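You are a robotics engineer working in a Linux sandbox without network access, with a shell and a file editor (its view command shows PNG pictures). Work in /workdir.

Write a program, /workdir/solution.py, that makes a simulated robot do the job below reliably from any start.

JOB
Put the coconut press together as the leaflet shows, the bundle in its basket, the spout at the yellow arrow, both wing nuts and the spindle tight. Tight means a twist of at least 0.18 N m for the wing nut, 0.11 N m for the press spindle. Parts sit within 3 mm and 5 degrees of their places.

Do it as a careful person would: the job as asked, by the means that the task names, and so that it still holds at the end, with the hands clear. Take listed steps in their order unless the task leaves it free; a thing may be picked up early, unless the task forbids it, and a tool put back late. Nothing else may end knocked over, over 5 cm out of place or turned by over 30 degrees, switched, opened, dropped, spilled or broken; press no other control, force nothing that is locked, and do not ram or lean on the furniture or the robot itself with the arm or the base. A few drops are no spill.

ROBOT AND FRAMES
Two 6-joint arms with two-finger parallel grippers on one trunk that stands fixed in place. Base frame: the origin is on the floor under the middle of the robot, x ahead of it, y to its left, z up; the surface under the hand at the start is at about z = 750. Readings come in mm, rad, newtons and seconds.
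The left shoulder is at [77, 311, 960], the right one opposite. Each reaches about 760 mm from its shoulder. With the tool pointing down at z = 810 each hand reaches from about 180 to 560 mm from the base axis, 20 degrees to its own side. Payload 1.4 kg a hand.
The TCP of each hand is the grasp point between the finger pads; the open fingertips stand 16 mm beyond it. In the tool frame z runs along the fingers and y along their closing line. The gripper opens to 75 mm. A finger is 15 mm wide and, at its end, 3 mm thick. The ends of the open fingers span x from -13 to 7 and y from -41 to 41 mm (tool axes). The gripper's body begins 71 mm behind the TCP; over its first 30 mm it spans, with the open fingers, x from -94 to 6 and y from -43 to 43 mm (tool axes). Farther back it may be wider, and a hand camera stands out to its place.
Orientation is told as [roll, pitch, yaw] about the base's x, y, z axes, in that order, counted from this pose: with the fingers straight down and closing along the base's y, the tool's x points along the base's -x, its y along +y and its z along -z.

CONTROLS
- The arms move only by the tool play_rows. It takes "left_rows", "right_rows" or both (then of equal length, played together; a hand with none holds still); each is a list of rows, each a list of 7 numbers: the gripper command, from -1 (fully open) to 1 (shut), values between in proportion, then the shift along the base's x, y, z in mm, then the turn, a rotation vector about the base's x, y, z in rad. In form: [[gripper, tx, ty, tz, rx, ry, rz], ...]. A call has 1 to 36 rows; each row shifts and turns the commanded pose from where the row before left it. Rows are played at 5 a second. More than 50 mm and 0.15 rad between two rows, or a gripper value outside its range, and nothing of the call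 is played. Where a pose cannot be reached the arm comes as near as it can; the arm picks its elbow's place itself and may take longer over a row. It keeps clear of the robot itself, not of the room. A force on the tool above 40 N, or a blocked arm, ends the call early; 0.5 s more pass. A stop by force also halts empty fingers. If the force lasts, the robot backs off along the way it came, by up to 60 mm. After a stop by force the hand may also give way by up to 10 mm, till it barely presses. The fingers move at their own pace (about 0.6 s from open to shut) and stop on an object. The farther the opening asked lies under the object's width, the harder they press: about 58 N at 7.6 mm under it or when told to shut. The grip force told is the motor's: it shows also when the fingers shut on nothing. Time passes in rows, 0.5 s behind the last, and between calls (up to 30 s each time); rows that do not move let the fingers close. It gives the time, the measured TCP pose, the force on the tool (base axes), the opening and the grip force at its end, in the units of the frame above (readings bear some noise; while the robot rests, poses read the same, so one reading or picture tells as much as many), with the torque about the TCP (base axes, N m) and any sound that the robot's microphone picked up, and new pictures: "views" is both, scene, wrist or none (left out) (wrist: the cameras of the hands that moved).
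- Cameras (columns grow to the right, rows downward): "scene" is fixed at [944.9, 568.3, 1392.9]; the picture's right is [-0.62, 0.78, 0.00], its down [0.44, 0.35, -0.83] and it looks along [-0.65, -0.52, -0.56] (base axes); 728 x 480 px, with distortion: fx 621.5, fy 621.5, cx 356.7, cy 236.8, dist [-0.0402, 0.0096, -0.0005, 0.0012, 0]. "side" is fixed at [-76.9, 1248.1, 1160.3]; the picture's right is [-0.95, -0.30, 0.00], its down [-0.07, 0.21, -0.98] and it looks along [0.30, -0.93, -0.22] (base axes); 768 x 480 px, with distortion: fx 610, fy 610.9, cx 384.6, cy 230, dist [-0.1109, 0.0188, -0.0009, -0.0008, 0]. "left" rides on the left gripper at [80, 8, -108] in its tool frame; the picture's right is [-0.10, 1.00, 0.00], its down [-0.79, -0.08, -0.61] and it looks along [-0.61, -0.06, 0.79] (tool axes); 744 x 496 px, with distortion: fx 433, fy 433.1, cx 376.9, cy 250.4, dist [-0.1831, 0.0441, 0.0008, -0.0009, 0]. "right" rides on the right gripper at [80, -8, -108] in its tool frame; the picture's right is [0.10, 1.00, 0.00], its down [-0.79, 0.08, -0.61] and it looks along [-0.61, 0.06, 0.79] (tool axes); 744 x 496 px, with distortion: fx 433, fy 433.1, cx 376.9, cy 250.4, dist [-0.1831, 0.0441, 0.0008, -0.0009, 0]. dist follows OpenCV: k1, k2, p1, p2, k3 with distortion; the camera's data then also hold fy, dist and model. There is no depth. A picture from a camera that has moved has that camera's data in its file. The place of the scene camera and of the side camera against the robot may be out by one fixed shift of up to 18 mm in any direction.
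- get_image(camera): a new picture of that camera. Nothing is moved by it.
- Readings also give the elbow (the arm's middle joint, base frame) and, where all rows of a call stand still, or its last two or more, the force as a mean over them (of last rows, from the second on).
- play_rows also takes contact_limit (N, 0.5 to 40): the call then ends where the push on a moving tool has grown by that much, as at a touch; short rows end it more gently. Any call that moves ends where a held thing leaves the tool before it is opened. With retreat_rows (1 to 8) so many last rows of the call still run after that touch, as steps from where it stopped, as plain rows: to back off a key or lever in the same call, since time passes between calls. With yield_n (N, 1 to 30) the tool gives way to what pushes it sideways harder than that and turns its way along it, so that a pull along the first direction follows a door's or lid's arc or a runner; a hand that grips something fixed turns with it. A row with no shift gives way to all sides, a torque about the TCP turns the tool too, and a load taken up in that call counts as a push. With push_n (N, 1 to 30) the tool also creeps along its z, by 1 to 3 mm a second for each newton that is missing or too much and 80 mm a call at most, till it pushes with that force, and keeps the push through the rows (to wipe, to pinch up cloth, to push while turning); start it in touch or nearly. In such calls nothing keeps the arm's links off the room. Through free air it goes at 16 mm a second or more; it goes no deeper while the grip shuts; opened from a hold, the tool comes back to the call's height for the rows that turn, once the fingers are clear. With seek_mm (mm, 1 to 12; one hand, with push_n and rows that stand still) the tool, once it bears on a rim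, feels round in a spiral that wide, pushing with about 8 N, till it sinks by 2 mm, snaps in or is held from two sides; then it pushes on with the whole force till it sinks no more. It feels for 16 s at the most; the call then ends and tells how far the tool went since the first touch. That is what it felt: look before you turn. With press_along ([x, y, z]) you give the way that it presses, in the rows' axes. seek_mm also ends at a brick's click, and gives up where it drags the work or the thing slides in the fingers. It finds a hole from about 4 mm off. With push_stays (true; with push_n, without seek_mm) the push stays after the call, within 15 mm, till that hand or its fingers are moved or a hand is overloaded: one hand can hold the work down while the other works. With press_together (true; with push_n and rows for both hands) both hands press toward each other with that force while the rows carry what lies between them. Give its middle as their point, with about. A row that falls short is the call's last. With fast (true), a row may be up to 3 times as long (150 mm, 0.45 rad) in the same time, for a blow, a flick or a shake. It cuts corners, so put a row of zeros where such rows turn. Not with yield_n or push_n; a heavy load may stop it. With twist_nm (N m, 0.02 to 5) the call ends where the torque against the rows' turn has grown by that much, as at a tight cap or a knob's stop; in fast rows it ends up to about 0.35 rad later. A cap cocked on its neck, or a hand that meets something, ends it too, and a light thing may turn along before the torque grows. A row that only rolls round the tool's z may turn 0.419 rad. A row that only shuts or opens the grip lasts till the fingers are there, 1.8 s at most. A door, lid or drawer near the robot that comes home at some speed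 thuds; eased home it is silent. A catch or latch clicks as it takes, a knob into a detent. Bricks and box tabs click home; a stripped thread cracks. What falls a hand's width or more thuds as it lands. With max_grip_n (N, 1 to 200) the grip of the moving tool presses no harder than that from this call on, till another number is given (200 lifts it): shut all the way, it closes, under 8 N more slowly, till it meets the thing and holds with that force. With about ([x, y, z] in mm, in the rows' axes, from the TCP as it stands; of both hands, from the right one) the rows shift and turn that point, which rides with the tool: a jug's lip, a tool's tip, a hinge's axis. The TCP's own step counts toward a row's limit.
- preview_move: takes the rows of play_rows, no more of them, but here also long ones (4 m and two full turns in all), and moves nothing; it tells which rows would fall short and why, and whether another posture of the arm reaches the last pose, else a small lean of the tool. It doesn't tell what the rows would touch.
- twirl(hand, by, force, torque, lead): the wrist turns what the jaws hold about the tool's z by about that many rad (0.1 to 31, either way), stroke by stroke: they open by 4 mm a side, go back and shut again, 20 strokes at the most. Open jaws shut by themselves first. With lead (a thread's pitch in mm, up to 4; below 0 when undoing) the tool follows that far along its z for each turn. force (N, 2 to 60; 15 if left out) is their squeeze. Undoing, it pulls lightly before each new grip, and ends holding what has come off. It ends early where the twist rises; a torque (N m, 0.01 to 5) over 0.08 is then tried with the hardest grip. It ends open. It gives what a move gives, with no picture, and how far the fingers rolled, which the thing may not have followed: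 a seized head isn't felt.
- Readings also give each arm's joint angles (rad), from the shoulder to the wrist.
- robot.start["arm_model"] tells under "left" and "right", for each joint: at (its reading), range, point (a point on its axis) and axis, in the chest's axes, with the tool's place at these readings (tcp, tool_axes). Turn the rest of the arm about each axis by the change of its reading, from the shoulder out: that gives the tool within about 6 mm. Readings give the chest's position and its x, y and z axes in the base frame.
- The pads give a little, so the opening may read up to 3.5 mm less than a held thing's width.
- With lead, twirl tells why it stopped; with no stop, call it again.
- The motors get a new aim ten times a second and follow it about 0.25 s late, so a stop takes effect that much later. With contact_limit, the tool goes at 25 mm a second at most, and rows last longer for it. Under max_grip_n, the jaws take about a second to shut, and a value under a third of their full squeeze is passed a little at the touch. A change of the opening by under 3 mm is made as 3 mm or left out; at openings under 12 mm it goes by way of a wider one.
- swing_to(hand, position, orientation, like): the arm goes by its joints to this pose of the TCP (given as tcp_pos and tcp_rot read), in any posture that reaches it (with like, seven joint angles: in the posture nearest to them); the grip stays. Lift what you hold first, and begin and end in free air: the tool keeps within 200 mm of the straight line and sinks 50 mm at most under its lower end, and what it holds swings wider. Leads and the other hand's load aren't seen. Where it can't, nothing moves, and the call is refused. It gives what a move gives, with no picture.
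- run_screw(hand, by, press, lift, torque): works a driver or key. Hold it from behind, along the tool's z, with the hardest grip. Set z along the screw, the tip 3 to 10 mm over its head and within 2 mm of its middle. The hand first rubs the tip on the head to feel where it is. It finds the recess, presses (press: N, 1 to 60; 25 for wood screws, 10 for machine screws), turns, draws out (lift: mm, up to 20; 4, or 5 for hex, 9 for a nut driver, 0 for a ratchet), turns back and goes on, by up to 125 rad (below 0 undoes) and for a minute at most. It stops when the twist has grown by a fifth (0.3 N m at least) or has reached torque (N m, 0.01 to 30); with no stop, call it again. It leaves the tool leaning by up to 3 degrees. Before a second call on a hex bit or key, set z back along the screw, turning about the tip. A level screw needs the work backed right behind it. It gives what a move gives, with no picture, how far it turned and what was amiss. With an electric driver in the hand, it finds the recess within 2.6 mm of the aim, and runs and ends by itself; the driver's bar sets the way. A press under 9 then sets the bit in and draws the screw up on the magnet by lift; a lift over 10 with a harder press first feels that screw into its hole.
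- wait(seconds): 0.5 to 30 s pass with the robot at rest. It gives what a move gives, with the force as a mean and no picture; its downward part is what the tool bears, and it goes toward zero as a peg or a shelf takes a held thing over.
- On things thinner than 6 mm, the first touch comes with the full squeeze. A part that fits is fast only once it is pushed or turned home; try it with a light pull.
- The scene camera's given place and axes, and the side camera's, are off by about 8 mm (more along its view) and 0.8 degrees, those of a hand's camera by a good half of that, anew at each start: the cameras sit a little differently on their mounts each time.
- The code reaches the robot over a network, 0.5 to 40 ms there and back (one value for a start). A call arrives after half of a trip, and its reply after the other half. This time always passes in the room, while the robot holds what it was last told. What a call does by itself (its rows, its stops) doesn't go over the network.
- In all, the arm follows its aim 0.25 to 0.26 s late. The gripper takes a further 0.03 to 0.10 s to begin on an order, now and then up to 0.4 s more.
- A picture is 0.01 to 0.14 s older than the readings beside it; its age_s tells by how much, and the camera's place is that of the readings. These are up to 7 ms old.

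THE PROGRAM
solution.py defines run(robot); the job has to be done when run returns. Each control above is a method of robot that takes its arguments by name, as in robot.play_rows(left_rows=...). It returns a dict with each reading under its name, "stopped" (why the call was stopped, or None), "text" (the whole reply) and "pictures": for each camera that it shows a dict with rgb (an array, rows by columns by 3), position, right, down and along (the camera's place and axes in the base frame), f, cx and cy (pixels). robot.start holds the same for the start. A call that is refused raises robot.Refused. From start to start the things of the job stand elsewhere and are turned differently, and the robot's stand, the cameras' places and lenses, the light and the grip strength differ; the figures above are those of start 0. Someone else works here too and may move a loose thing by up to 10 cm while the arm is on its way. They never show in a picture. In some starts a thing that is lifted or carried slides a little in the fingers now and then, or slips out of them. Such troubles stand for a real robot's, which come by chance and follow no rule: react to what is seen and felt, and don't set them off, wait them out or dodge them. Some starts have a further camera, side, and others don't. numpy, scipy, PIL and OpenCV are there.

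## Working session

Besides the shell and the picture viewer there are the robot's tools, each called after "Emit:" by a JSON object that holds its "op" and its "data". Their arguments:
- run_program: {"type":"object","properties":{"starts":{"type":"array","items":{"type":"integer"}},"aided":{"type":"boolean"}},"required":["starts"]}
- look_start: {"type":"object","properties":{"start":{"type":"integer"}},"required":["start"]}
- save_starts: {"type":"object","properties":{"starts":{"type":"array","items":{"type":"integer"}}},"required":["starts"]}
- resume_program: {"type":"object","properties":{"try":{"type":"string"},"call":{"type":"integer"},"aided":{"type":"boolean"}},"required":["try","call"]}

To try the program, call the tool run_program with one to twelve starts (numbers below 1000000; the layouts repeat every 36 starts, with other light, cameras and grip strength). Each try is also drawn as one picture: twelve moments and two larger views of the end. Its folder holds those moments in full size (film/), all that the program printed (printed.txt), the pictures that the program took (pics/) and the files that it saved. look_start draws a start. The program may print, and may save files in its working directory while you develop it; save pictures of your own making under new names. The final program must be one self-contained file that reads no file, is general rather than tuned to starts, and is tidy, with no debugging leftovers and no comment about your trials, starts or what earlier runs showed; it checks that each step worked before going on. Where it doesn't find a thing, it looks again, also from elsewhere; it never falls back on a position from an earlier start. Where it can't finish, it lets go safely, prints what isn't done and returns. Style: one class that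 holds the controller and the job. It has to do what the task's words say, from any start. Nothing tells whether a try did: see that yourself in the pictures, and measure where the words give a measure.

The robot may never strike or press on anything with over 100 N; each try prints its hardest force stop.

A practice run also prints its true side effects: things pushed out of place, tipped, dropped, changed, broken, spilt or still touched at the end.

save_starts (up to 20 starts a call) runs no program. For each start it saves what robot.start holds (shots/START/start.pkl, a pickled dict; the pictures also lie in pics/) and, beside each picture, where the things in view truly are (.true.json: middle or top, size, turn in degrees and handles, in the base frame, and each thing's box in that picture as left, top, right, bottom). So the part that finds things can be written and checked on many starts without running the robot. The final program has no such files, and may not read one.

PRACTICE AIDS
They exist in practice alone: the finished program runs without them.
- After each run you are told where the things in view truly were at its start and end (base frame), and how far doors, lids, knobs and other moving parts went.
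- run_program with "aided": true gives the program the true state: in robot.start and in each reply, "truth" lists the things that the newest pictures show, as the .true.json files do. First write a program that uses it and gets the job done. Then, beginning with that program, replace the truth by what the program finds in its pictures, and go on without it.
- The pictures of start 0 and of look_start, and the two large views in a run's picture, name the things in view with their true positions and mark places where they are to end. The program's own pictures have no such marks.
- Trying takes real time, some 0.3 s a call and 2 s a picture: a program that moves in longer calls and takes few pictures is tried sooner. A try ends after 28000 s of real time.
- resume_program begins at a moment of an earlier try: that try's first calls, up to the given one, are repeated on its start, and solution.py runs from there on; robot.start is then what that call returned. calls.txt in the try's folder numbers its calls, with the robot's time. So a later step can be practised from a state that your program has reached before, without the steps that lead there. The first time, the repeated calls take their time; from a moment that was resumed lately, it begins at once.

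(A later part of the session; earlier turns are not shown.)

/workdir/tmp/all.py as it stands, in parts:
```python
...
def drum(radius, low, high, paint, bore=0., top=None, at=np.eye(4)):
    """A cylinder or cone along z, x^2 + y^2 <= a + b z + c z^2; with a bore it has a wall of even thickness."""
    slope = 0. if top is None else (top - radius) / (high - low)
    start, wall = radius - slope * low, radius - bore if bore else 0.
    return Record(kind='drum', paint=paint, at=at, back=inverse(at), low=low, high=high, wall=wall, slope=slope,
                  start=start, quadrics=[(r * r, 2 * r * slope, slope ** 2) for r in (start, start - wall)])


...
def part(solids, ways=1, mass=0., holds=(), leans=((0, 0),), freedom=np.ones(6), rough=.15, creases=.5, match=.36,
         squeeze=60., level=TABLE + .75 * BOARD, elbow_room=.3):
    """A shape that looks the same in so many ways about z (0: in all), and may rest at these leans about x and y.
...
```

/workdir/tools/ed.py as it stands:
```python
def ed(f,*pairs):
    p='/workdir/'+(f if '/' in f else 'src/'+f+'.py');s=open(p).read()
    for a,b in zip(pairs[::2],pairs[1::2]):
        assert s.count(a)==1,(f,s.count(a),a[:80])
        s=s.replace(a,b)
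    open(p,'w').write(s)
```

View /workdir/tmp/a.png

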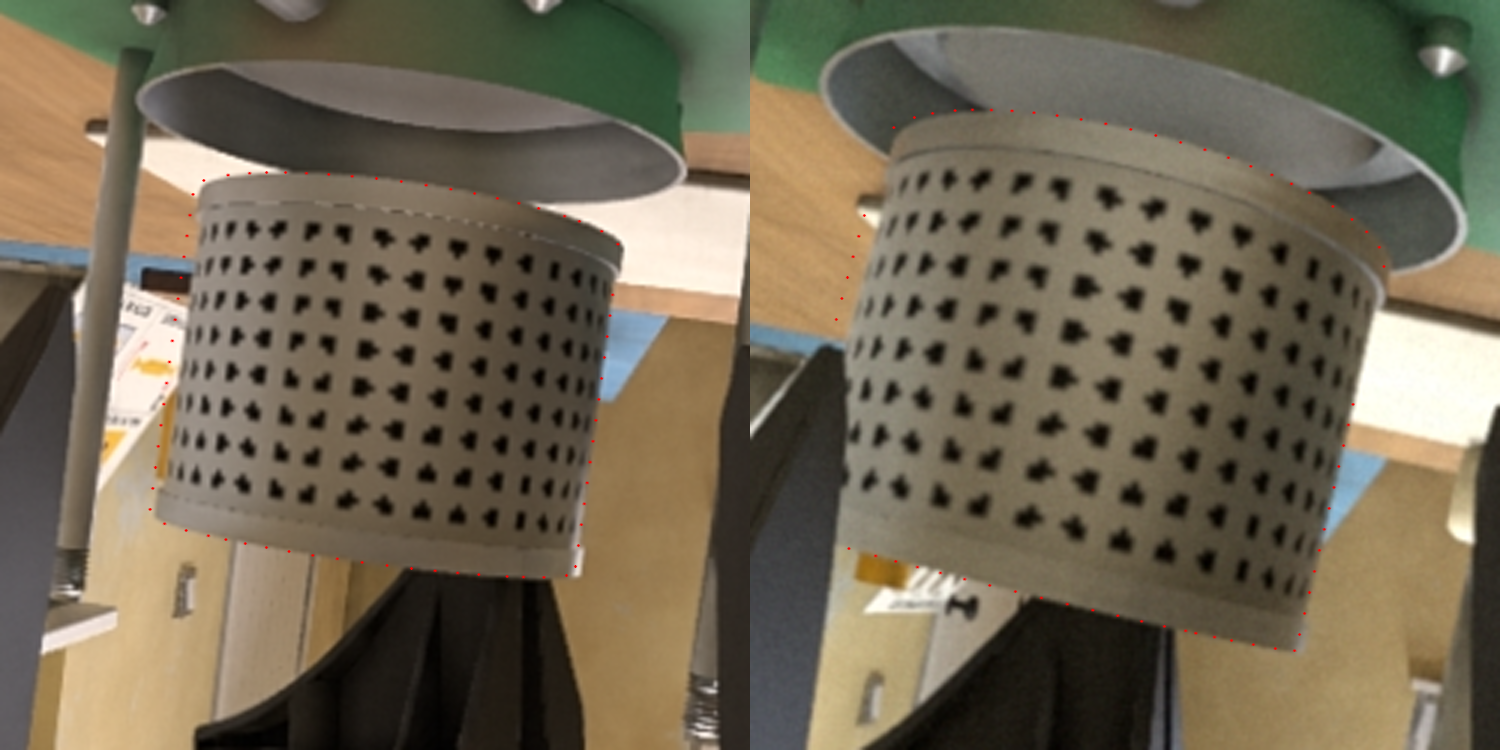

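```bash
cd /workdir/tools; python3 - <<'EOF'
from ed import ed
ed('d_parts','''BASKET = part([drum(49.8, 0, 75, 'steel', bore=46.5)], ways=0, mass=.15, holds=[((0, 48, 66), Y, 3.3, 1.)],
              leans=[(0, 0), (90, 0)], rough=.25)''','''BASKET = part([drum(48.5, 3, 72, 'steel', bore=47.3)] + [drum(49.7, z, z + 6, 'steel', bore=46.5) for z in (0, 69)],
              ways=0, mass=.15, holds=[((0, 48, 66), Y, 3.3, 1.)], leans=[(0, 0), (90, 0)], rough=.22, creases=.35)''')
EOF
for n in 96 101 104 117 118 127 128 131 139 148 159 279 280 283; do WD=w0 python3 rt.py 028_start32 1 $n $n 1 | grep basket; done; WD=w1 python3 sv.py /workdir/runs/028_start{8,7}
```

```text
32 101 l basket True 0.72 322 [0.3 -0.6 0.3 -0.1 -0.1 -0.0] => True m0.61 margin0.25 [0.5 -0.5 0.5 -0.1 -0.2 -0.0] [0.4 -0.4 0.3 -0.1 -0.1 -0.0]
32 104 l basket True 0.79 321 [-2.3 -1.6 1.3 1.4 1.9 0.2] => True m0.16 margin-0.20 [0.2 0.1 0.7 0.1 0.0 -0.0] [-2.2 -1.4 1.5 1.4 1.8 0.2]
32 117 l basket True 0.76 266 [-0.7 0.2 0.4 0.2 -0.1 -0.1] => True m0.62 margin0.26 [-0.9 0.4 0.6 0.2 -0.1 -0.1] [-0.3 0.2 -0.0 0.2 -0.1 -0.1]
32 118 r basket True 0.68 151 [1.1 -1.0 0.2 -0.4 0.1 0.0] => True m0.71 margin0.35 [-0.3 -0.5 0.3 -0.2 0.1 -0.1] [-0.1 0.0 0.1 -0.1 0.0 -0.2]
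32 127 l basket True 0.85 170 [-0.9 -0.2 0.8 -0.1 -0.0 0.0] => True m0.67 margin0.31 [-1.2 -0.2 0.9 -0.1 0.1 -0.0] [-1.0 -0.3 0.6 -0.1 0.1 -0.0]
32 128 r basket True 0.86 156 [0.9 5.0 -0.3 -0.4 0.1 0.1] => True m0.78 margin0.42 [0.0 -0.1 -0.1 -0.5 0.1 0.0] [0.0 -0.1 -0.1 -0.2 0.0 0.1]
32 131 r basket True 0.68 110 [1.5 -1.2 -0.9 -0.1 0.2 -0.3] => True m0.73 margin0.37 [-0.0 -1.3 -1.0 -0.3 0.3 -0.5] [0.2 -0.2 -0.7 -0.0 0.1 -1.8]
32 139 r basket True 0.63 110 [1.3 0.0 0.0 -0.3 0.1 -0.0] => True m0.70 margin0.34 [-0.1 0.1 -0.1 -0.3 0.2 -0.1] [-0.1 0.0 0.0 -0.1 0.1 -0.2]
32 148 r basket True 0.84 155 [1.1 5.1 -0.0 -0.4 0.0 -0.3] => True m0.75 margin0.39 [0.2 0.3 0.1 -0.6 -0.0 -0.0] [0.0 -0.0 0.2 -0.2 -0.0 -0.3]
32 159 r basket True 0.67 112 [1.3 -0.4 0.3 -0.1 0.1 0.1] => True m0.75 margin0.39 [-0.2 -0.5 0.2 -0.2 0.2 -0.0] [-0.1 -0.0 0.1 -0.1 0.1 -0.0]
32 279 l basket True 0.87 244 [-0.7 -1.3 -1.0 -0.0 0.0 -0.0] => True m0.69 margin0.33 [-1.0 -1.2 -0.9 0.0 0.1 -0.0] [-1.0 -1.2 -0.7 0.0 0.1 -0.0]
32 280 r basket True 0.69 120 [1.2 4.6 0.2 -1.4 0.2 -0.7] => True m0.66 margin0.30 [0.1 -0.9 0.4 -1.1 0.1 -0.1] [0.1 -0.1 0.2 -0.4 -0.0 -0.3]
32 283 l basket True 0.86 259 [-1.0 -3.8 0.4 3.2 -0.4 -0.1] => True m0.73 margin0.37 [-0.7 -4.2 1.1 2.7 -0.8 -0.0] [-0.7 -4.1 1.0 2.6 -0.8 -0.0]
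8 42+2s  | spindle d7 y-7 c1.0 | socket MISSING
7 38+3s  | second nut d4 y1 c0.5
```

```bash
cd /workdir; ls; wc -l src/*.py tools/src/*.py 2>/dev/null; ls runs | tail -30
```

```text
pics
runs
shots
solution.py
src
start0
tmp
tools
  288 src/a_geom.py
  198 src/b_edges.py
  124 src/c_hand.py
  154 src/d_parts.py
  100 src/e_search.py
  153 src/f_belief.py
  130 src/g_move.py
  226 src/h_look.py
  183 src/i_grasp.py
  104 src/j_fit.py
   94 src/k_screw.py
   75 src/l_job.py
 1829 total
024_start22
024_start23
025_start24
025_start25
025_start27
026_start1
026_start10
026_start25
026_start26
026_start28
026_start29
026_start30
026_start31
026_start32
026_start33
026_start34
026_start35
027_start1
028_start0
028_start1
028_start16
028_start2
028_start26
028_start3
028_start32
028_start4
028_start5
028_start6
028_start7
028_start8
```

```bash
cd /workdir; cat src/d_parts.py src/f_belief.py src/g_move.py
```

```text
# ---------------------------------------------------------------- the things (origin: middle of the underside)

TABLE, BOARD = 750., 8.
ROD_X, ROD_TOP, BASE_TOP, TUBE_LENGTH, BEAM_HEIGHT, BUSH_TOP, BAR_HEIGHT = 85.2, 161., 14., 114., 18., 23.7, 70.
ALONG_X, ALONG_Y = spun(Y * np.pi / 2), spun(-X * np.pi / 2)
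RODS = pose([[ROD_X, 0, 0], [-ROD_X, 0, 0]])
FLAT = np.array([1., 1, 0, 0, 0, 1])


def part(solids, ways=1, mass=0., holds=(), leans=((0, 0),), freedom=np.ones(6), rough=.15, creases=.5, match=.36,
         squeeze=60., level=TABLE + .75 * BOARD, elbow_room=.3):
    """A shape that looks the same in so many ways about z (0: in all), and may rest at these leans about x and y.

    Each hold is a point between the pads, the closing line, the width there and its worth."""
    body = shape(solids, ways=ways, mass=mass, freedom=freedom, rough=rough, creases=creases, match=match,
                 squeeze=squeeze, level=level, elbow_room=elbow_room, holds=holds, grips=None, sketches=None,
                 marked=any(hasattr(solid, 'telltale') for solid in solids))
    rests = spun(np.radians([(*lean, 0) for lean in leans]))
    body.rests = raised(rests, -carry(rests, body.skin)[..., 2].min(1) * np.any(leans, 1))
    return body


def grips_of(body):
    """The tool poses, in a part's frame, from which the fingers can take it."""
    if body.grips is None:
        found = []
        for point, closing, width, worth in body.holds:
            level = spun(turn_onto(Y, unit(np.array(closing, float)))) @ spun(np.outer(circle(30), Y))
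            axes = np.vstack([level, level @ about_z(np.pi)])
            if body.ways == 0 or point[1] > 45:
                axes = (about_z(circle(24))[:, None] @ pose(point) @ axes).reshape(-1, 4, 4)
            else:
                axes = pose(point) @ axes
            opening = min(width + (14 if width < 10 else 20), 75)
            for pad, firmness in (((1.5, 0, 10.5), .8), ((-1.5, 0, 3), 1.)):
                tools = axes @ pose(-np.array(pad))
                middles, radii = hand_balls(opening)
                free = clearance([(np.eye(4), body)], carry(tools, middles), radii) > 1.5
                found += [(T, width, opening, worth * firmness) for T in tools[free]]
        body.grips = Record(**dict(zip(('tool', 'width', 'opening', 'worth'), map(np.array, zip(*found)))))
    return body.grips


def about_pads(vector):
    return pose(7 * Z, turn(vector)) @ pose(-7 * Z)


def slanted(grips, slant):
    """The grips with their closing lines askew; a thing so taken lays itself against the pads."""
    return Record(**{**vars(grips), 'tool': grips.tool @ about_pads(slant)}, slant=np.tile(slant, (len(grips.tool), 1)))


def distrust(body, grip):
    """Lowers the worth of a grip that has failed, and of those like it."""
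    change = body.grips.tool - grip.tool
    body.grips.worth[(norm(change[:, :3, 3], axis=1) < 12) & (norm(change[:, :3, 2], axis=1) < .45)] *= .5


BASE = part([block((-105, 105), (-75, 75), (3.5, BASE_TOP), 'green', 1.5),
             telltale(hull([(x, y, z) for x, y in ((0, -73.5), (12.4, -62), (-12.4, -62)) for z in (13, 14.2)], 'brass'))]
            + [drum(5, 12, ROD_TOP - 1, 'steel', at=rod) for rod in RODS]
            + [drum(5, ROD_TOP - 1, ROD_TOP, 'steel', top=4, at=rod) for rod in RODS]
            + [drum(3.3, low, high, 'steel', top=top, at=pin) for pin in about_z(circle(4)) @ pose([46.1, 46.1, 0])
               for low, high, top in ((14, 20.2, None), (20.2, 22.7, .5))], freedom=FLAT, match=.33,
            level=TABLE, holds=[((x, 0, 112), Y, 10, 1.) for x in (ROD_X, -ROD_X)])
PAN = part([drum(60.4, 1, 2, 'steel'), drum(60.4, 2, 24, 'steel', bore=59.2, top=63.9),
            drum(45, 2, 9, 'steel', top=43.1),
            telltale(drum(5.8, -89, -61, 'steel', bore=4.8, at=pose(9 * Z) @ ALONG_Y))],
           mass=.15, holds=[((0, 59.2, 10.5), Y - .2 * Z, 4, 1.), ((0, 59.6, 13.5), Y - .25 * Z, 4, .7)])
BASKET = part([drum(48.5, 3, 72, 'steel', bore=47.3)] + [drum(49.7, z, z + 6, 'steel', bore=46.5) for z in (0, 69)],
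              ways=0, mass=.15, holds=[((0, 48, 66), Y, 3.3, 1.)], leans=[(0, 0), (90, 0)], rough=.22, creases=.35)
BUNDLE = part([drum(21, 0, 6, 'pale', top=27.3), drum(27.3, 6, 44.5, 'pale'), drum(27.3, 44.5, 49, 'pale', top=22),
               telltale(drum(8.5, 50, 51, 'red', bore=5.8))], ways=0, mass=.08, leans=[(0, 0), (90, 0)],
              holds=[((0, 0, 40), Y, 55, 1.), ((0, 0, 43), Y, 55, .6)], rough=1., creases=0., match=.27, squeeze=15.,
              elbow_room=-2.5)
PLATE = part([drum(45, 1.5, 6, 'steel'), drum(15.7, 6, 11, 'steel', top=12), drum(12, 11, 50, 'steel'),
              drum(12, 50, 51, 'steel', top=11)], ways=0, mass=.2, holds=[((0, 0, 39), Y, 24, 1.)],
             leans=[(0, 0), (55, 0)])
TUBE = part([drum(9.8, 0, TUBE_LENGTH, 'black', bore=5.9)], ways=0, mass=.05, leans=[(0, 0), (90, 0)], match=.45,
            holds=[((0, 0, 102), Y, 19.6, 1.), ((0, 0, 84), Y, 19.6, 1.)])
BEAM = part([block((-105, 105), (-16, 16), (0, BEAM_HEIGHT), 'green', 1.),
             telltale(drum(14.1, BEAM_HEIGHT, BUSH_TOP, 'brass', bore=9.8))]
            + [drum(5.75, -.1, BEAM_HEIGHT + .1, 'black', at=rod) for rod in RODS], ways=2, mass=.3,
            holds=[((x, 0, 10), Y, 32, 1 - abs(x) / 60) for x in (0, 25, -25)] + [((30, 0, 9), Z, 18, .3)],
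            leans=[(0, 0), (90, 0)])
WING = ((9, 1), (16.5, 4.6), (25, 14.2), (23.6, 23), (14.4, 22.9), (9, 11.6))
NUT = part([drum(10.1, 0, 12.8, 'brass', bore=6)]
           + [telltale(hull([(side * x, y, z) for x, z in WING for y in (-1.8, 1.8)], 'brass')) for side in (1, -1)],
           ways=2, mass=.03, match=.4, leans=[(0, 0), (35, 0), (0, 35), (90, 0), (127, 0)],
           holds=[((0, 0, 9), Y, 20, 1.), ((0, 0, 16), X, 49.5, .6)]
           + [((0, y, 6.4), Z, 12.8, .5) for y in (7.5, -7.5)])
SPINDLE = part([drum(7.8, 0, 58, 'steel'), drum(12, 58, 79.5, 'steel'),
                drum(4.9, -43, 43, 'steel', at=pose(BAR_HEIGHT * Z) @ ALONG_X)]
               + [telltale(ball(9.2, (x, 0, BAR_HEIGHT), 'red')) for x in (48, -48)],
               ways=2, mass=.2, leans=[(86, 0), (0, 0)],
               holds=[((0, 0, BAR_HEIGHT), Y, 24, 1.)] + [((x, 0, BAR_HEIGHT), Z, 9.8, .6) for x in (25, -25)]
               + [((0, 0, z), X, 15.6, worth) for z, worth in ((41, .9), (33, .6), (23, .4), (12, .3))])
TRAY = part([block((-155, 155), (-135, 135), (1.5, BOARD), 'pale', 1.)], ways=2, freedom=FLAT, rough=1.5, creases=0.,
            level=TABLE)
SOCKET = part([drum(16, 0, 30, 'pale', bore=8.6)], ways=0, freedom=FLAT, rough=.4, level=TABLE + BOARD)
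THINGS = {'base': BASE, 'first board': TRAY, 'second board': TRAY, 'pan': PAN, 'basket': BASKET, 'bundle': BUNDLE,
          'plate': PLATE, 'first tube': TUBE, 'second tube': TUBE, 'beam': BEAM, 'spindle': SPINDLE,
          'first nut': NUT, 'second nut': NUT, 'socket': SOCKET}

# Space to keep out of: all that may stand on the bench before it has been surveyed; the leaflet and what lies beyond
# the bench's ends, counted from between the boards; the peg on which a tube stands.
UNSURVEYED = shape([block((170, 1000), (-900, 900), (TABLE, TABLE + 220), 'pale')]
                   + [block((-300, 1000), (560 * side, 900 * side), (TABLE, 1600), 'pale') for side in (1, -1)])
SURROUNDINGS = shape([hull([(x, y, z) for x, z in ((214, 0), (420, 0), (350, 270)) for y in (-280, 280)], 'pale')]
                     + [block((-700, 700), ends, (0, 900), 'pale') for ends in ((-900, -635), (720, 900))])
PEG = shape([drum(6, 0, 22, 'steel')])


def guides_of(body):
    """The points of a part that have to meet their places when it is fitted."""
    return RODS[:, :3, 3] if body is BEAM else np.zeros((1, 3))


def threaded(body, pitch, holds):
    """Adds a thread, and grips about the axis with the hand at several leans.

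    Each hold is a height, the width there, the opening that clears it, its worth and the hand's bearings."""
    found = [(pose(height * Z, turn(np.radians(bearing) * Z) @ turn(-lean * Y) @ DOWN) @ pose([-1.5, 0, -10.5]), *more)
             for height, *more, bearings in holds for bearing in np.r_[bearings, np.add(bearings, 180)]
             for lean in (.2, .4, .6, .72, .82, .95)]
    body.pitch = pitch
    body.twists = Record(**dict(zip(('tool', 'width', 'opening', 'worth'), map(np.array, zip(*found)))))


threaded(NUT, 1.5, [(9.5, 20, 62, 1., [0]), (9.5, 20, 62, .8, [-15, 15]), (9.5, 20, 62, .5, [-28, 28]),
                    (16, 49.5, 62, .9, [90]), (16, 49.5, 62, .7, [83, 97])])
threaded(SPINDLE, 3., [(BAR_HEIGHT + 5, 24, 40, 1., np.arange(-45, 46, 15)), (BAR_HEIGHT + 11, 24, 40, .4, [70, 90, 110])])


def job_step(name, x, z, hovers, within, slack=(2.5, 2.5), lean=.07, tight=0., torque=0.):
    """A part, where it comes to rest on the base, the heights over that at which it is lined up, and how closely.

    In its place it may be seen off by slack (mm sideways and upward) and lean (rad).
    A threaded part then runs down to the height tight, and is turned till the hand feels this torque (N m)."""
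    ways = THINGS[name].ways if THINGS[name].ways and not torque else 12
    return Record(name=name, seats=pose([x, 0, z]) @ about_z(circle(ways)), hovers=hovers, within=within, slack=slack,
                  lean=lean, tight=tight, torque=torque)


STEPS = [job_step('pan', 0, 15, [12], .8), job_step('basket', 0, 18.7, [24], .8, (3, 3.5)),
         job_step('bundle', 0, 25, [73, 7], 1., (5, 10), lean=.3), job_step('plate', 0, 76, [21], .7, (3, 4)),
         job_step('first tube', ROD_X, 14.5, [150.5], .5, (4.5, 6)),
         job_step('second tube', -ROD_X, 14.5, [150.5], .5, (4.5, 6)),
         job_step('beam', 0, 128.7, [36.3], .6, (3, 4)),
         job_step('first nut', ROD_X, 155.5, [9.5], .5, lean=.25, tight=147, torque=.42),
         job_step('second nut', -ROD_X, 155.5, [9.5], .5, lean=.25, tight=147, torque=.42),
         job_step('spindle', 0, 150, [7], .6, lean=.15, tight=131, torque=.36)]


# ---------------------------------------------------------------- the job

def sigmas(shift, rotation):
    return np.r_[np.broadcast_to(shift, 3), np.broadcast_to(rotation, 3)]


# An arm's faults: offsets of its joints, their sag per N m, a fixed shift of the tool, and slack that comes and goes.
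USUAL_FAULTS = np.array([[0, 0, -20, 0, 0, 0], [0, .8, 4, 5, 4, 0], [0] * 6, [0] * 6]) / 1000
FAULT_SPREAD = np.array([[.006, .008, .025, .05, .04, .04], [0, .0006, .002, .003, .003, 0], sigmas(15, .002),
                         sigmas(.7, .003)])
FIRST_SCOPE = np.diag(sigmas([4, 4, 8], .09) ** 2)
PARKED = np.array([-.45, 0., 1.55, 1.4, np.pi / 2, 0.])
SURVEY = between([[-.3, .05, 1.55, 1.42, 1.55, 1.3], [-.15, .05, 1.55, 1.42, 1.05, 1.5], [.3, .15, 1.5, 1.4, .92, 1.8]],
                 np.linspace(0, 2, 5))
SLANTS = sorted(np.array(list(product(np.arange(-3, 4) * .15, [0], np.arange(-3, 4) * .25))), key=norm)
APPROACH, LIFT, STROKE_LIFT, RELEASE, SCREWING_REACH = 42., 36., 14., 61., 575.


class PressJob:
    """Puts the press together.

    One Kalman filter holds the poses of all things, the mounts of the hand cameras and the faults of the arms;
    every picture corrects it. A step that has to be begun again raises InterruptedError, and one that cannot be
    done raises RuntimeError."""

    def __init__(self, robot):
        self.robot, self.dice = robot, np.random.default_rng(1)
        self.spread, self.frames = np.zeros((0, 0)), []
        self.arms = self.left, self.right = self.add_arm('left', 1), self.add_arm('right', -1)
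        self.things = {name: self.add_frame(name, np.eye(4), np.zeros(6), None, shape=body, credit=0., last=None,
                                            done=False) for name, body in THINGS.items()}
        self.base, self.bench, self.bounds = self.things['base'], pose([410, 0, TABLE]), [(np.eye(4), UNSURVEYED)]
        self.read(robot.start)
        for arm in self.arms:
            self.learn(self.rates(arm)[:3], np.eye(3) / 30, (arm.told - self.place(arm))[:3, 3] / 30)

    # ------------------------------------------------------------ what the robot believes

    def add_unknowns(self, deviations):
        self.spread = block_diag(self.spread, np.diag(np.ravel(deviations) ** 2))
        return slice(len(self.spread) - np.size(deviations), len(self.spread))

    def add_frame(self, name, T, deviations, parent, **more):
        self.frames.append(Record(name=name, T=T, parent=parent, slot=self.add_unknowns(deviations), **more))
        return self.frames[-1]

    def add_arm(self, name, side):
        tool = told_tool(self.robot.start, name)
        arm = Record(name=name, side=side, q=posture(side, tool), aim=posture(side, tool), grip=75., load=None,
                     faults=USUAL_FAULTS.copy(), slot=self.add_unknowns(FAULT_SPREAD), mounted=False)
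        mount = inverse(tool) @ told_pose(self.robot.start['pictures'][name])
        arm.camera = self.add_frame(name + ' camera', mount, sigmas(5.5, .006), arm)
        return arm

    def read(self, reply):
        """Takes in the readings of a reply; the farther an arm has moved, the less is known of its slack."""
        for arm in self.arms:
            arm.told, arm.opening = told_tool(reply, arm.name), reply[arm.name + '_grip_width']
            arm.q, before = posture(arm.side, arm.told), arm.q
            arm.motions, arm.weight = arm_statics(arm.side, arm.q)
            kept, slack = np.exp(-norm(arm.q - before)), slice(arm.slot.stop - 6, arm.slot.stop)
            arm.faults[3] *= kept
            self.spread[slack] *= kept
            self.spread[:, slack] *= kept
            self.spread[slack, slack] += np.diag(FAULT_SPREAD[3] ** 2) * (1 - kept ** 2)
        self.reply = reply

    def place(self, frame):
        """The pose of a thing, a camera or an arm's tool in the robot's base frame."""
        if frame is None:
            return np.eye(4)
        if frame in self.arms:
            return self.tool_at(frame, frame.q, frame.weight)
        return self.place(frame.parent) @ frame.T

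    def tool_at(self, arm, q, weight):
        offsets, sag, shift, slack = arm.faults
        T = tool_pose(arm.side, q + offsets + sag * weight)
        return pose(T[..., :3, 3] + (shift + slack)[:3], turn((shift + slack)[3:]) @ T[..., :3, :3])

    def posture_for(self, arm, T):
        """The joint readings at which the tool truly has these poses."""
        offsets, sag, shift, slack = arm.faults
        q = posture(arm.side, pose(T[..., :3, 3] - (shift + slack)[:3], turn(-(shift + slack)[3:]) @ T[..., :3, :3]))
        q, near = q - offsets, leeway(q) > -.15
        q[near] -= sag * arm_statics(arm.side, q[near])[1]
        return q

    def rates(self, frame):
        """How a frame's pose changes with each unknown."""
        rates = np.zeros((6, len(self.spread)))
        if frame in self.arms:
            rates[:, frame.slot] = np.hstack([frame.motions.T, frame.motions.T * frame.weight, np.eye(6), np.eye(6)])
        elif frame is not None:
            axes = self.place(frame.parent)[:3, :3]
            rates = lever(axes @ frame.T[:3, 3]) @ self.rates(frame.parent)
            rates[:, frame.slot] = block_diag(axes, axes)
        return rates

    def rates_against(self, frame, other):
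        return self.rates(frame) - lever((self.place(frame) - self.place(other))[:3, 3]) @ self.rates(other)

    def learn(self, rates, information, vector, noise=0.):
        """The filter's update by a measurement that is given in information form."""
        shared = self.spread @ rates.T
        gain = shared @ inverse(np.eye(len(rates)) + information @ (rates @ shared + noise))
        change = gain @ vector
        self.spread -= gain @ information @ shared.T
        self.spread = (self.spread + self.spread.T) / 2
        for frame in self.frames:
            frame.T = nudged(frame.T, change[frame.slot])
        for arm in self.arms:
            arm.faults += change[arm.slot].reshape(4, 6)

    def doubt(self, thing, shift, rotation):
        """Allows for a move of about this size that was not seen."""
        self.spread[thing.slot, thing.slot] += np.diag(sigmas(shift, rotation) ** 2 * thing.shape.freedom)

    def attach(self, thing, parent):
        """From now on the thing rides on this frame: an arm, the base or, with None, the table."""
        back = inverse(self.place(parent))
        change = np.eye(len(self.spread))
        change[thing.slot] = block_diag(back[:3, :3], back[:3, :3]) @ self.rates_against(thing, parent)
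        self.spread = change @ self.spread @ change.T
        thing.T, thing.parent = back @ self.place(thing), parent
        for arm in self.arms:
            arm.load = thing if arm is parent else None if arm.load is thing else arm.load

    def assume(self, thing, T, deviations, parent=None):
        """Forgets what was known of a thing and starts anew from this pose."""
        self.attach(thing, parent)
        self.spread[thing.slot], self.spread[:, thing.slot] = 0, 0
        self.spread[thing.slot, thing.slot] = np.diag(deviations ** 2)
        thing.T, thing.credit = T, max(thing.credit, .2)

    def lose(self, thing):
        self.attach(thing, None)
        thing.credit, thing.last = 0., carry(self.place(thing), thing.shape.middle)

    def known(self, but=()):
        return [thing for thing in self.things.values() if thing.credit > 0 and thing not in but]

    def bodies(self, but=()):
        return [(np.eye(4), TRUNK)] + [(self.place(thing), thing.shape) for thing in self.known(but)]

    def arm_bodies(self, arm):
        links, tool = link_poses(arm.side, arm.q), self.place(arm)
        return [(links[i], body) for i, body in LINK_SHAPES.items()] + hand_bodies(tool, arm.opening) + [(tool, CAMERA)]

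    def other(self, arm):
        return self.left if arm is self.right else self.right

    # ------------------------------------------------------------ moving

    def play(self, arm, aims, **options):
        """Plays a row for each commanded posture; tells why the rows were cut short, or None."""
        for first in range(0, len(aims), 36):
            chunk = np.vstack([arm.aim, aims[first:first + 36]])
            poses = tool_pose(arm.side, chunk)
            rows = [[1 - arm.grip / 37.5, *step_between(A, B).tolist()] for A, B in zip(poses, poses[1:])]
            self.read(self.robot.play_rows(**{arm.name + '_rows': rows}, **options))
            cut = self.reply['stopped'] or ('a row fell short' if 'short' in self.reply['text'] else None)
            arm.aim = arm.q.copy() if cut else chunk[-1]
            if arm.load and arm.grip == 0 and ('left the tool' in str(cut) or arm.opening < max(.3 * arm.held - 1, .6)):
                self.lose(arm.load)
                raise InterruptedError
            if cut:
                return cut
        return None

    def drive(self, arm, path, pace=1., lead=None, spin=None, **options):
        """Moves through postures, starting and ending gently. The aim leads by what friction holds back.

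        pace is the speed as a share of that of plain rows; spin is the same for turning, where that differs."""
        knots, spin = np.vstack([arm.q, path]), spin or pace
        fine = between(knots, np.linspace(0, len(knots) - 1, 16 * len(knots) - 15))
        if lead is None:
            swings = accumulate(np.diff(fine, axis=0) / .003, lambda a, b: np.clip(a + b, -1, 1), initial=np.zeros(6))
            lead = FRICTION * np.array(list(swings)) + self.burden(arm, fine)
        fine = np.vstack([arm.aim, (fine + lead)[1:]])
        poses = tool_pose(arm.side, fine)
        shifts = norm(np.diff(poses[:, :3, 3], axis=0), axis=1) / 44 / pace
        turns = norm(turn_of(poses[1:, :3, :3] @ np.swapaxes(poses[:-1, :3, :3], 1, 2)), axis=1) / .135 / spin
        effort = np.r_[0, np.cumsum(np.max([shifts, turns, np.abs(np.diff(fine, axis=0)).max(1) / .22 / spin], 0))]
        count = int(effort[-1]) + 4
        speeds = np.minimum(1, np.minimum(np.arange(1, count + 1) / 2, np.arange(count, 0, -1) / 4))
        where = np.interp(np.cumsum(speeds) / speeds.sum() * effort[-1], effort, np.arange(len(fine)))
        return self.play(arm, between(fine, where), fast=spin > 1, **options)

    def burden(self, arm, q):
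        """The lead of the aim that bears the weight of what the hand holds."""
        return arm_statics(arm.side, q)[0][..., 2] / STIFFNESS * (arm.load.shape.mass * 9.81e-3 if arm.load else 0)

    def line(self, arm, target):
        start = self.place(arm)
        step = step_between(start, target)
        count = int(max(norm(step[:3]) / 12, norm(step[3:]) / .1)) + 1
        path = self.posture_for(arm, nudged(start, np.outer(np.arange(1, count + 1) / count, step)))
        return np.clip(path, LOWEST, HIGHEST)

    def glide(self, arm, target, pace=.35, **options):
        """Moves the tool along a straight line."""
        return self.drive(arm, self.line(arm, target), pace, **options)

    def arrive(self, arm, target, way, within, tries=4):
        """Backs off a little and comes in again along the way, until the tool is this close to the target.

        Every joint arrives from the same side each time, so that its friction repeats and can be allowed for."""
        goal, before = self.posture_for(arm, np.array([target, pose(-3 * way) @ target]))
        lead = arm.aim - arm.q
        rub = lead - self.burden(arm, goal)
        heading = np.sign(np.where(np.abs(goal - before) > .001, goal - before, rub))
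        lead = np.where(heading * rub > .3 * FRICTION, lead, lead - rub + heading * FRICTION)
        for _ in range(tries):
            back = np.outer([1, 1, .55, .2, 0], heading * (2 * FRICTION + .014))
            if not within < self.miss(arm, target) < 15 or self.play(arm, goal + lead - back):
                break
            lead = lead + .6 * np.clip(goal - arm.q, -.015, .015)
        return self.miss(arm, target)

    def miss(self, arm, target):
        """How far (mm) the tool, or the leading end of its load, is from the target; a load's height counts less."""
        tool = self.place(arm)
        points = carry(arm.load.T, guides_of(arm.load.shape)) if arm.load else np.zeros((1, 3))
        shifts = (carry(target, points) - carry(tool, points)) * [1, 1, .3 if arm.load else 1]
        return max(norm(shifts, axis=1).max(), 30 * norm(step_between(tool, target)[3:]))

    def set_grip(self, arm, opening, rows=1, **options):
        arm.grip = float(np.clip(opening, 0, 75))
        self.play(arm, np.tile(arm.aim, (rows, 1)), **options)

    def room(self, arm, q, bodies, opening=None, cargo=np.zeros((0, 3))):
        """For each posture, the room that the arm has, with points (tool frame) that it carries."""
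        middles, radii = hand_balls(max(arm.opening, arm.grip) if opening is None else opening)
        links = link_poses(arm.side, q)
        points = np.concatenate([carry(self.tool_at(arm, q, arm.weight), np.vstack([middles, cargo]))]
                                + [carry(links[i], balls) for i, balls in LINK_BALLS.items()], 1)
        radii = np.r_[radii, np.zeros(len(cargo)), np.full(sum(map(len, LINK_BALLS.values())), 45)]
        room = np.minimum(clearance(bodies + self.bounds, points, radii), (points[..., 2] - radii).min(1) - TABLE)
        middles, radii = hand_balls(75)  # the robot's own guard takes the hand to be open
        return np.minimum(room, clearance([(np.eye(4), TRUNK)], carry(links[-1], middles), radii, 34.) - 4)

    def obstacles(self, arm, but=()):
        return self.bodies([arm.load, *but]) + self.arm_bodies(self.other(arm))

    def travel(self, arm, goal, pace=1.):
        """Moves to a posture by way of two others, chosen for a short path with much room."""
        bodies = self.obstacles(arm)
        cargo = carry(arm.load.T, arm.load.shape.skin) if arm.load else np.zeros((0, 3))
        ends = np.array([arm.q, goal])
        least = min(5, self.room(arm, ends, bodies, cargo=cargo).min() - 1.5)

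        def length(a, b):
            return norm((a - b) * [400, 400, 300, 200, 160, 110], axis=-1)

        def cost(a, b):
            room = self.room(arm, np.linspace(a, b, int(length(a, b) / 12) + 2), bodies, cargo=cargo)
            return length(a, b) * np.mean(1 + ((30 - room) / 9) ** 2) if room.min() > least else np.inf

        def stops(end, count, reach):
            tool = tool_pose(arm.side, end)
            inward = unit((shoulder(arm.side) - tool[:3, 3]) * [1, 1, 0])
            shares = self.dice.uniform([.1, -.15, 0], [1, .6, .4], (count, 3)) * self.dice.uniform(.2, 1, (count, 1))
            near = posture(arm.side, pose(reach * shares @ [Z, inward, -tool[:3, 2]]) @ tool)
            near = np.clip(near + self.dice.normal(size=near.shape) * (reach - 220) / 1000, LOWEST, HIGHEST)
            return np.vstack([end, near]), np.array([0] + [cost(end, q) + 20 for q in near])

        for reach in (220, 350, 500):
            (firsts, costs_in), (seconds, costs_out) = (stops(end, 12, reach) for end in ends)
            spans = length(firsts[:, None], seconds)
            bounds = costs_in[:, None] + costs_out + spans
            best, path = np.inf, None
            for rank, (i, j) in enumerate(zip(*np.unravel_index(np.argsort(bounds, axis=None), bounds.shape))):
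                if bounds[i, j] * (1 + rank / 100) >= best:
                    break
                total = bounds[i, j] - spans[i, j] + cost(firsts[i], seconds[j])
                if total < best:
                    best, path = total, np.array([firsts[i], seconds[j], goal])
            if path is not None:
                return self.drive(arm, path, pace * (.7 if arm.load else 1))
        return 'no free path'
```

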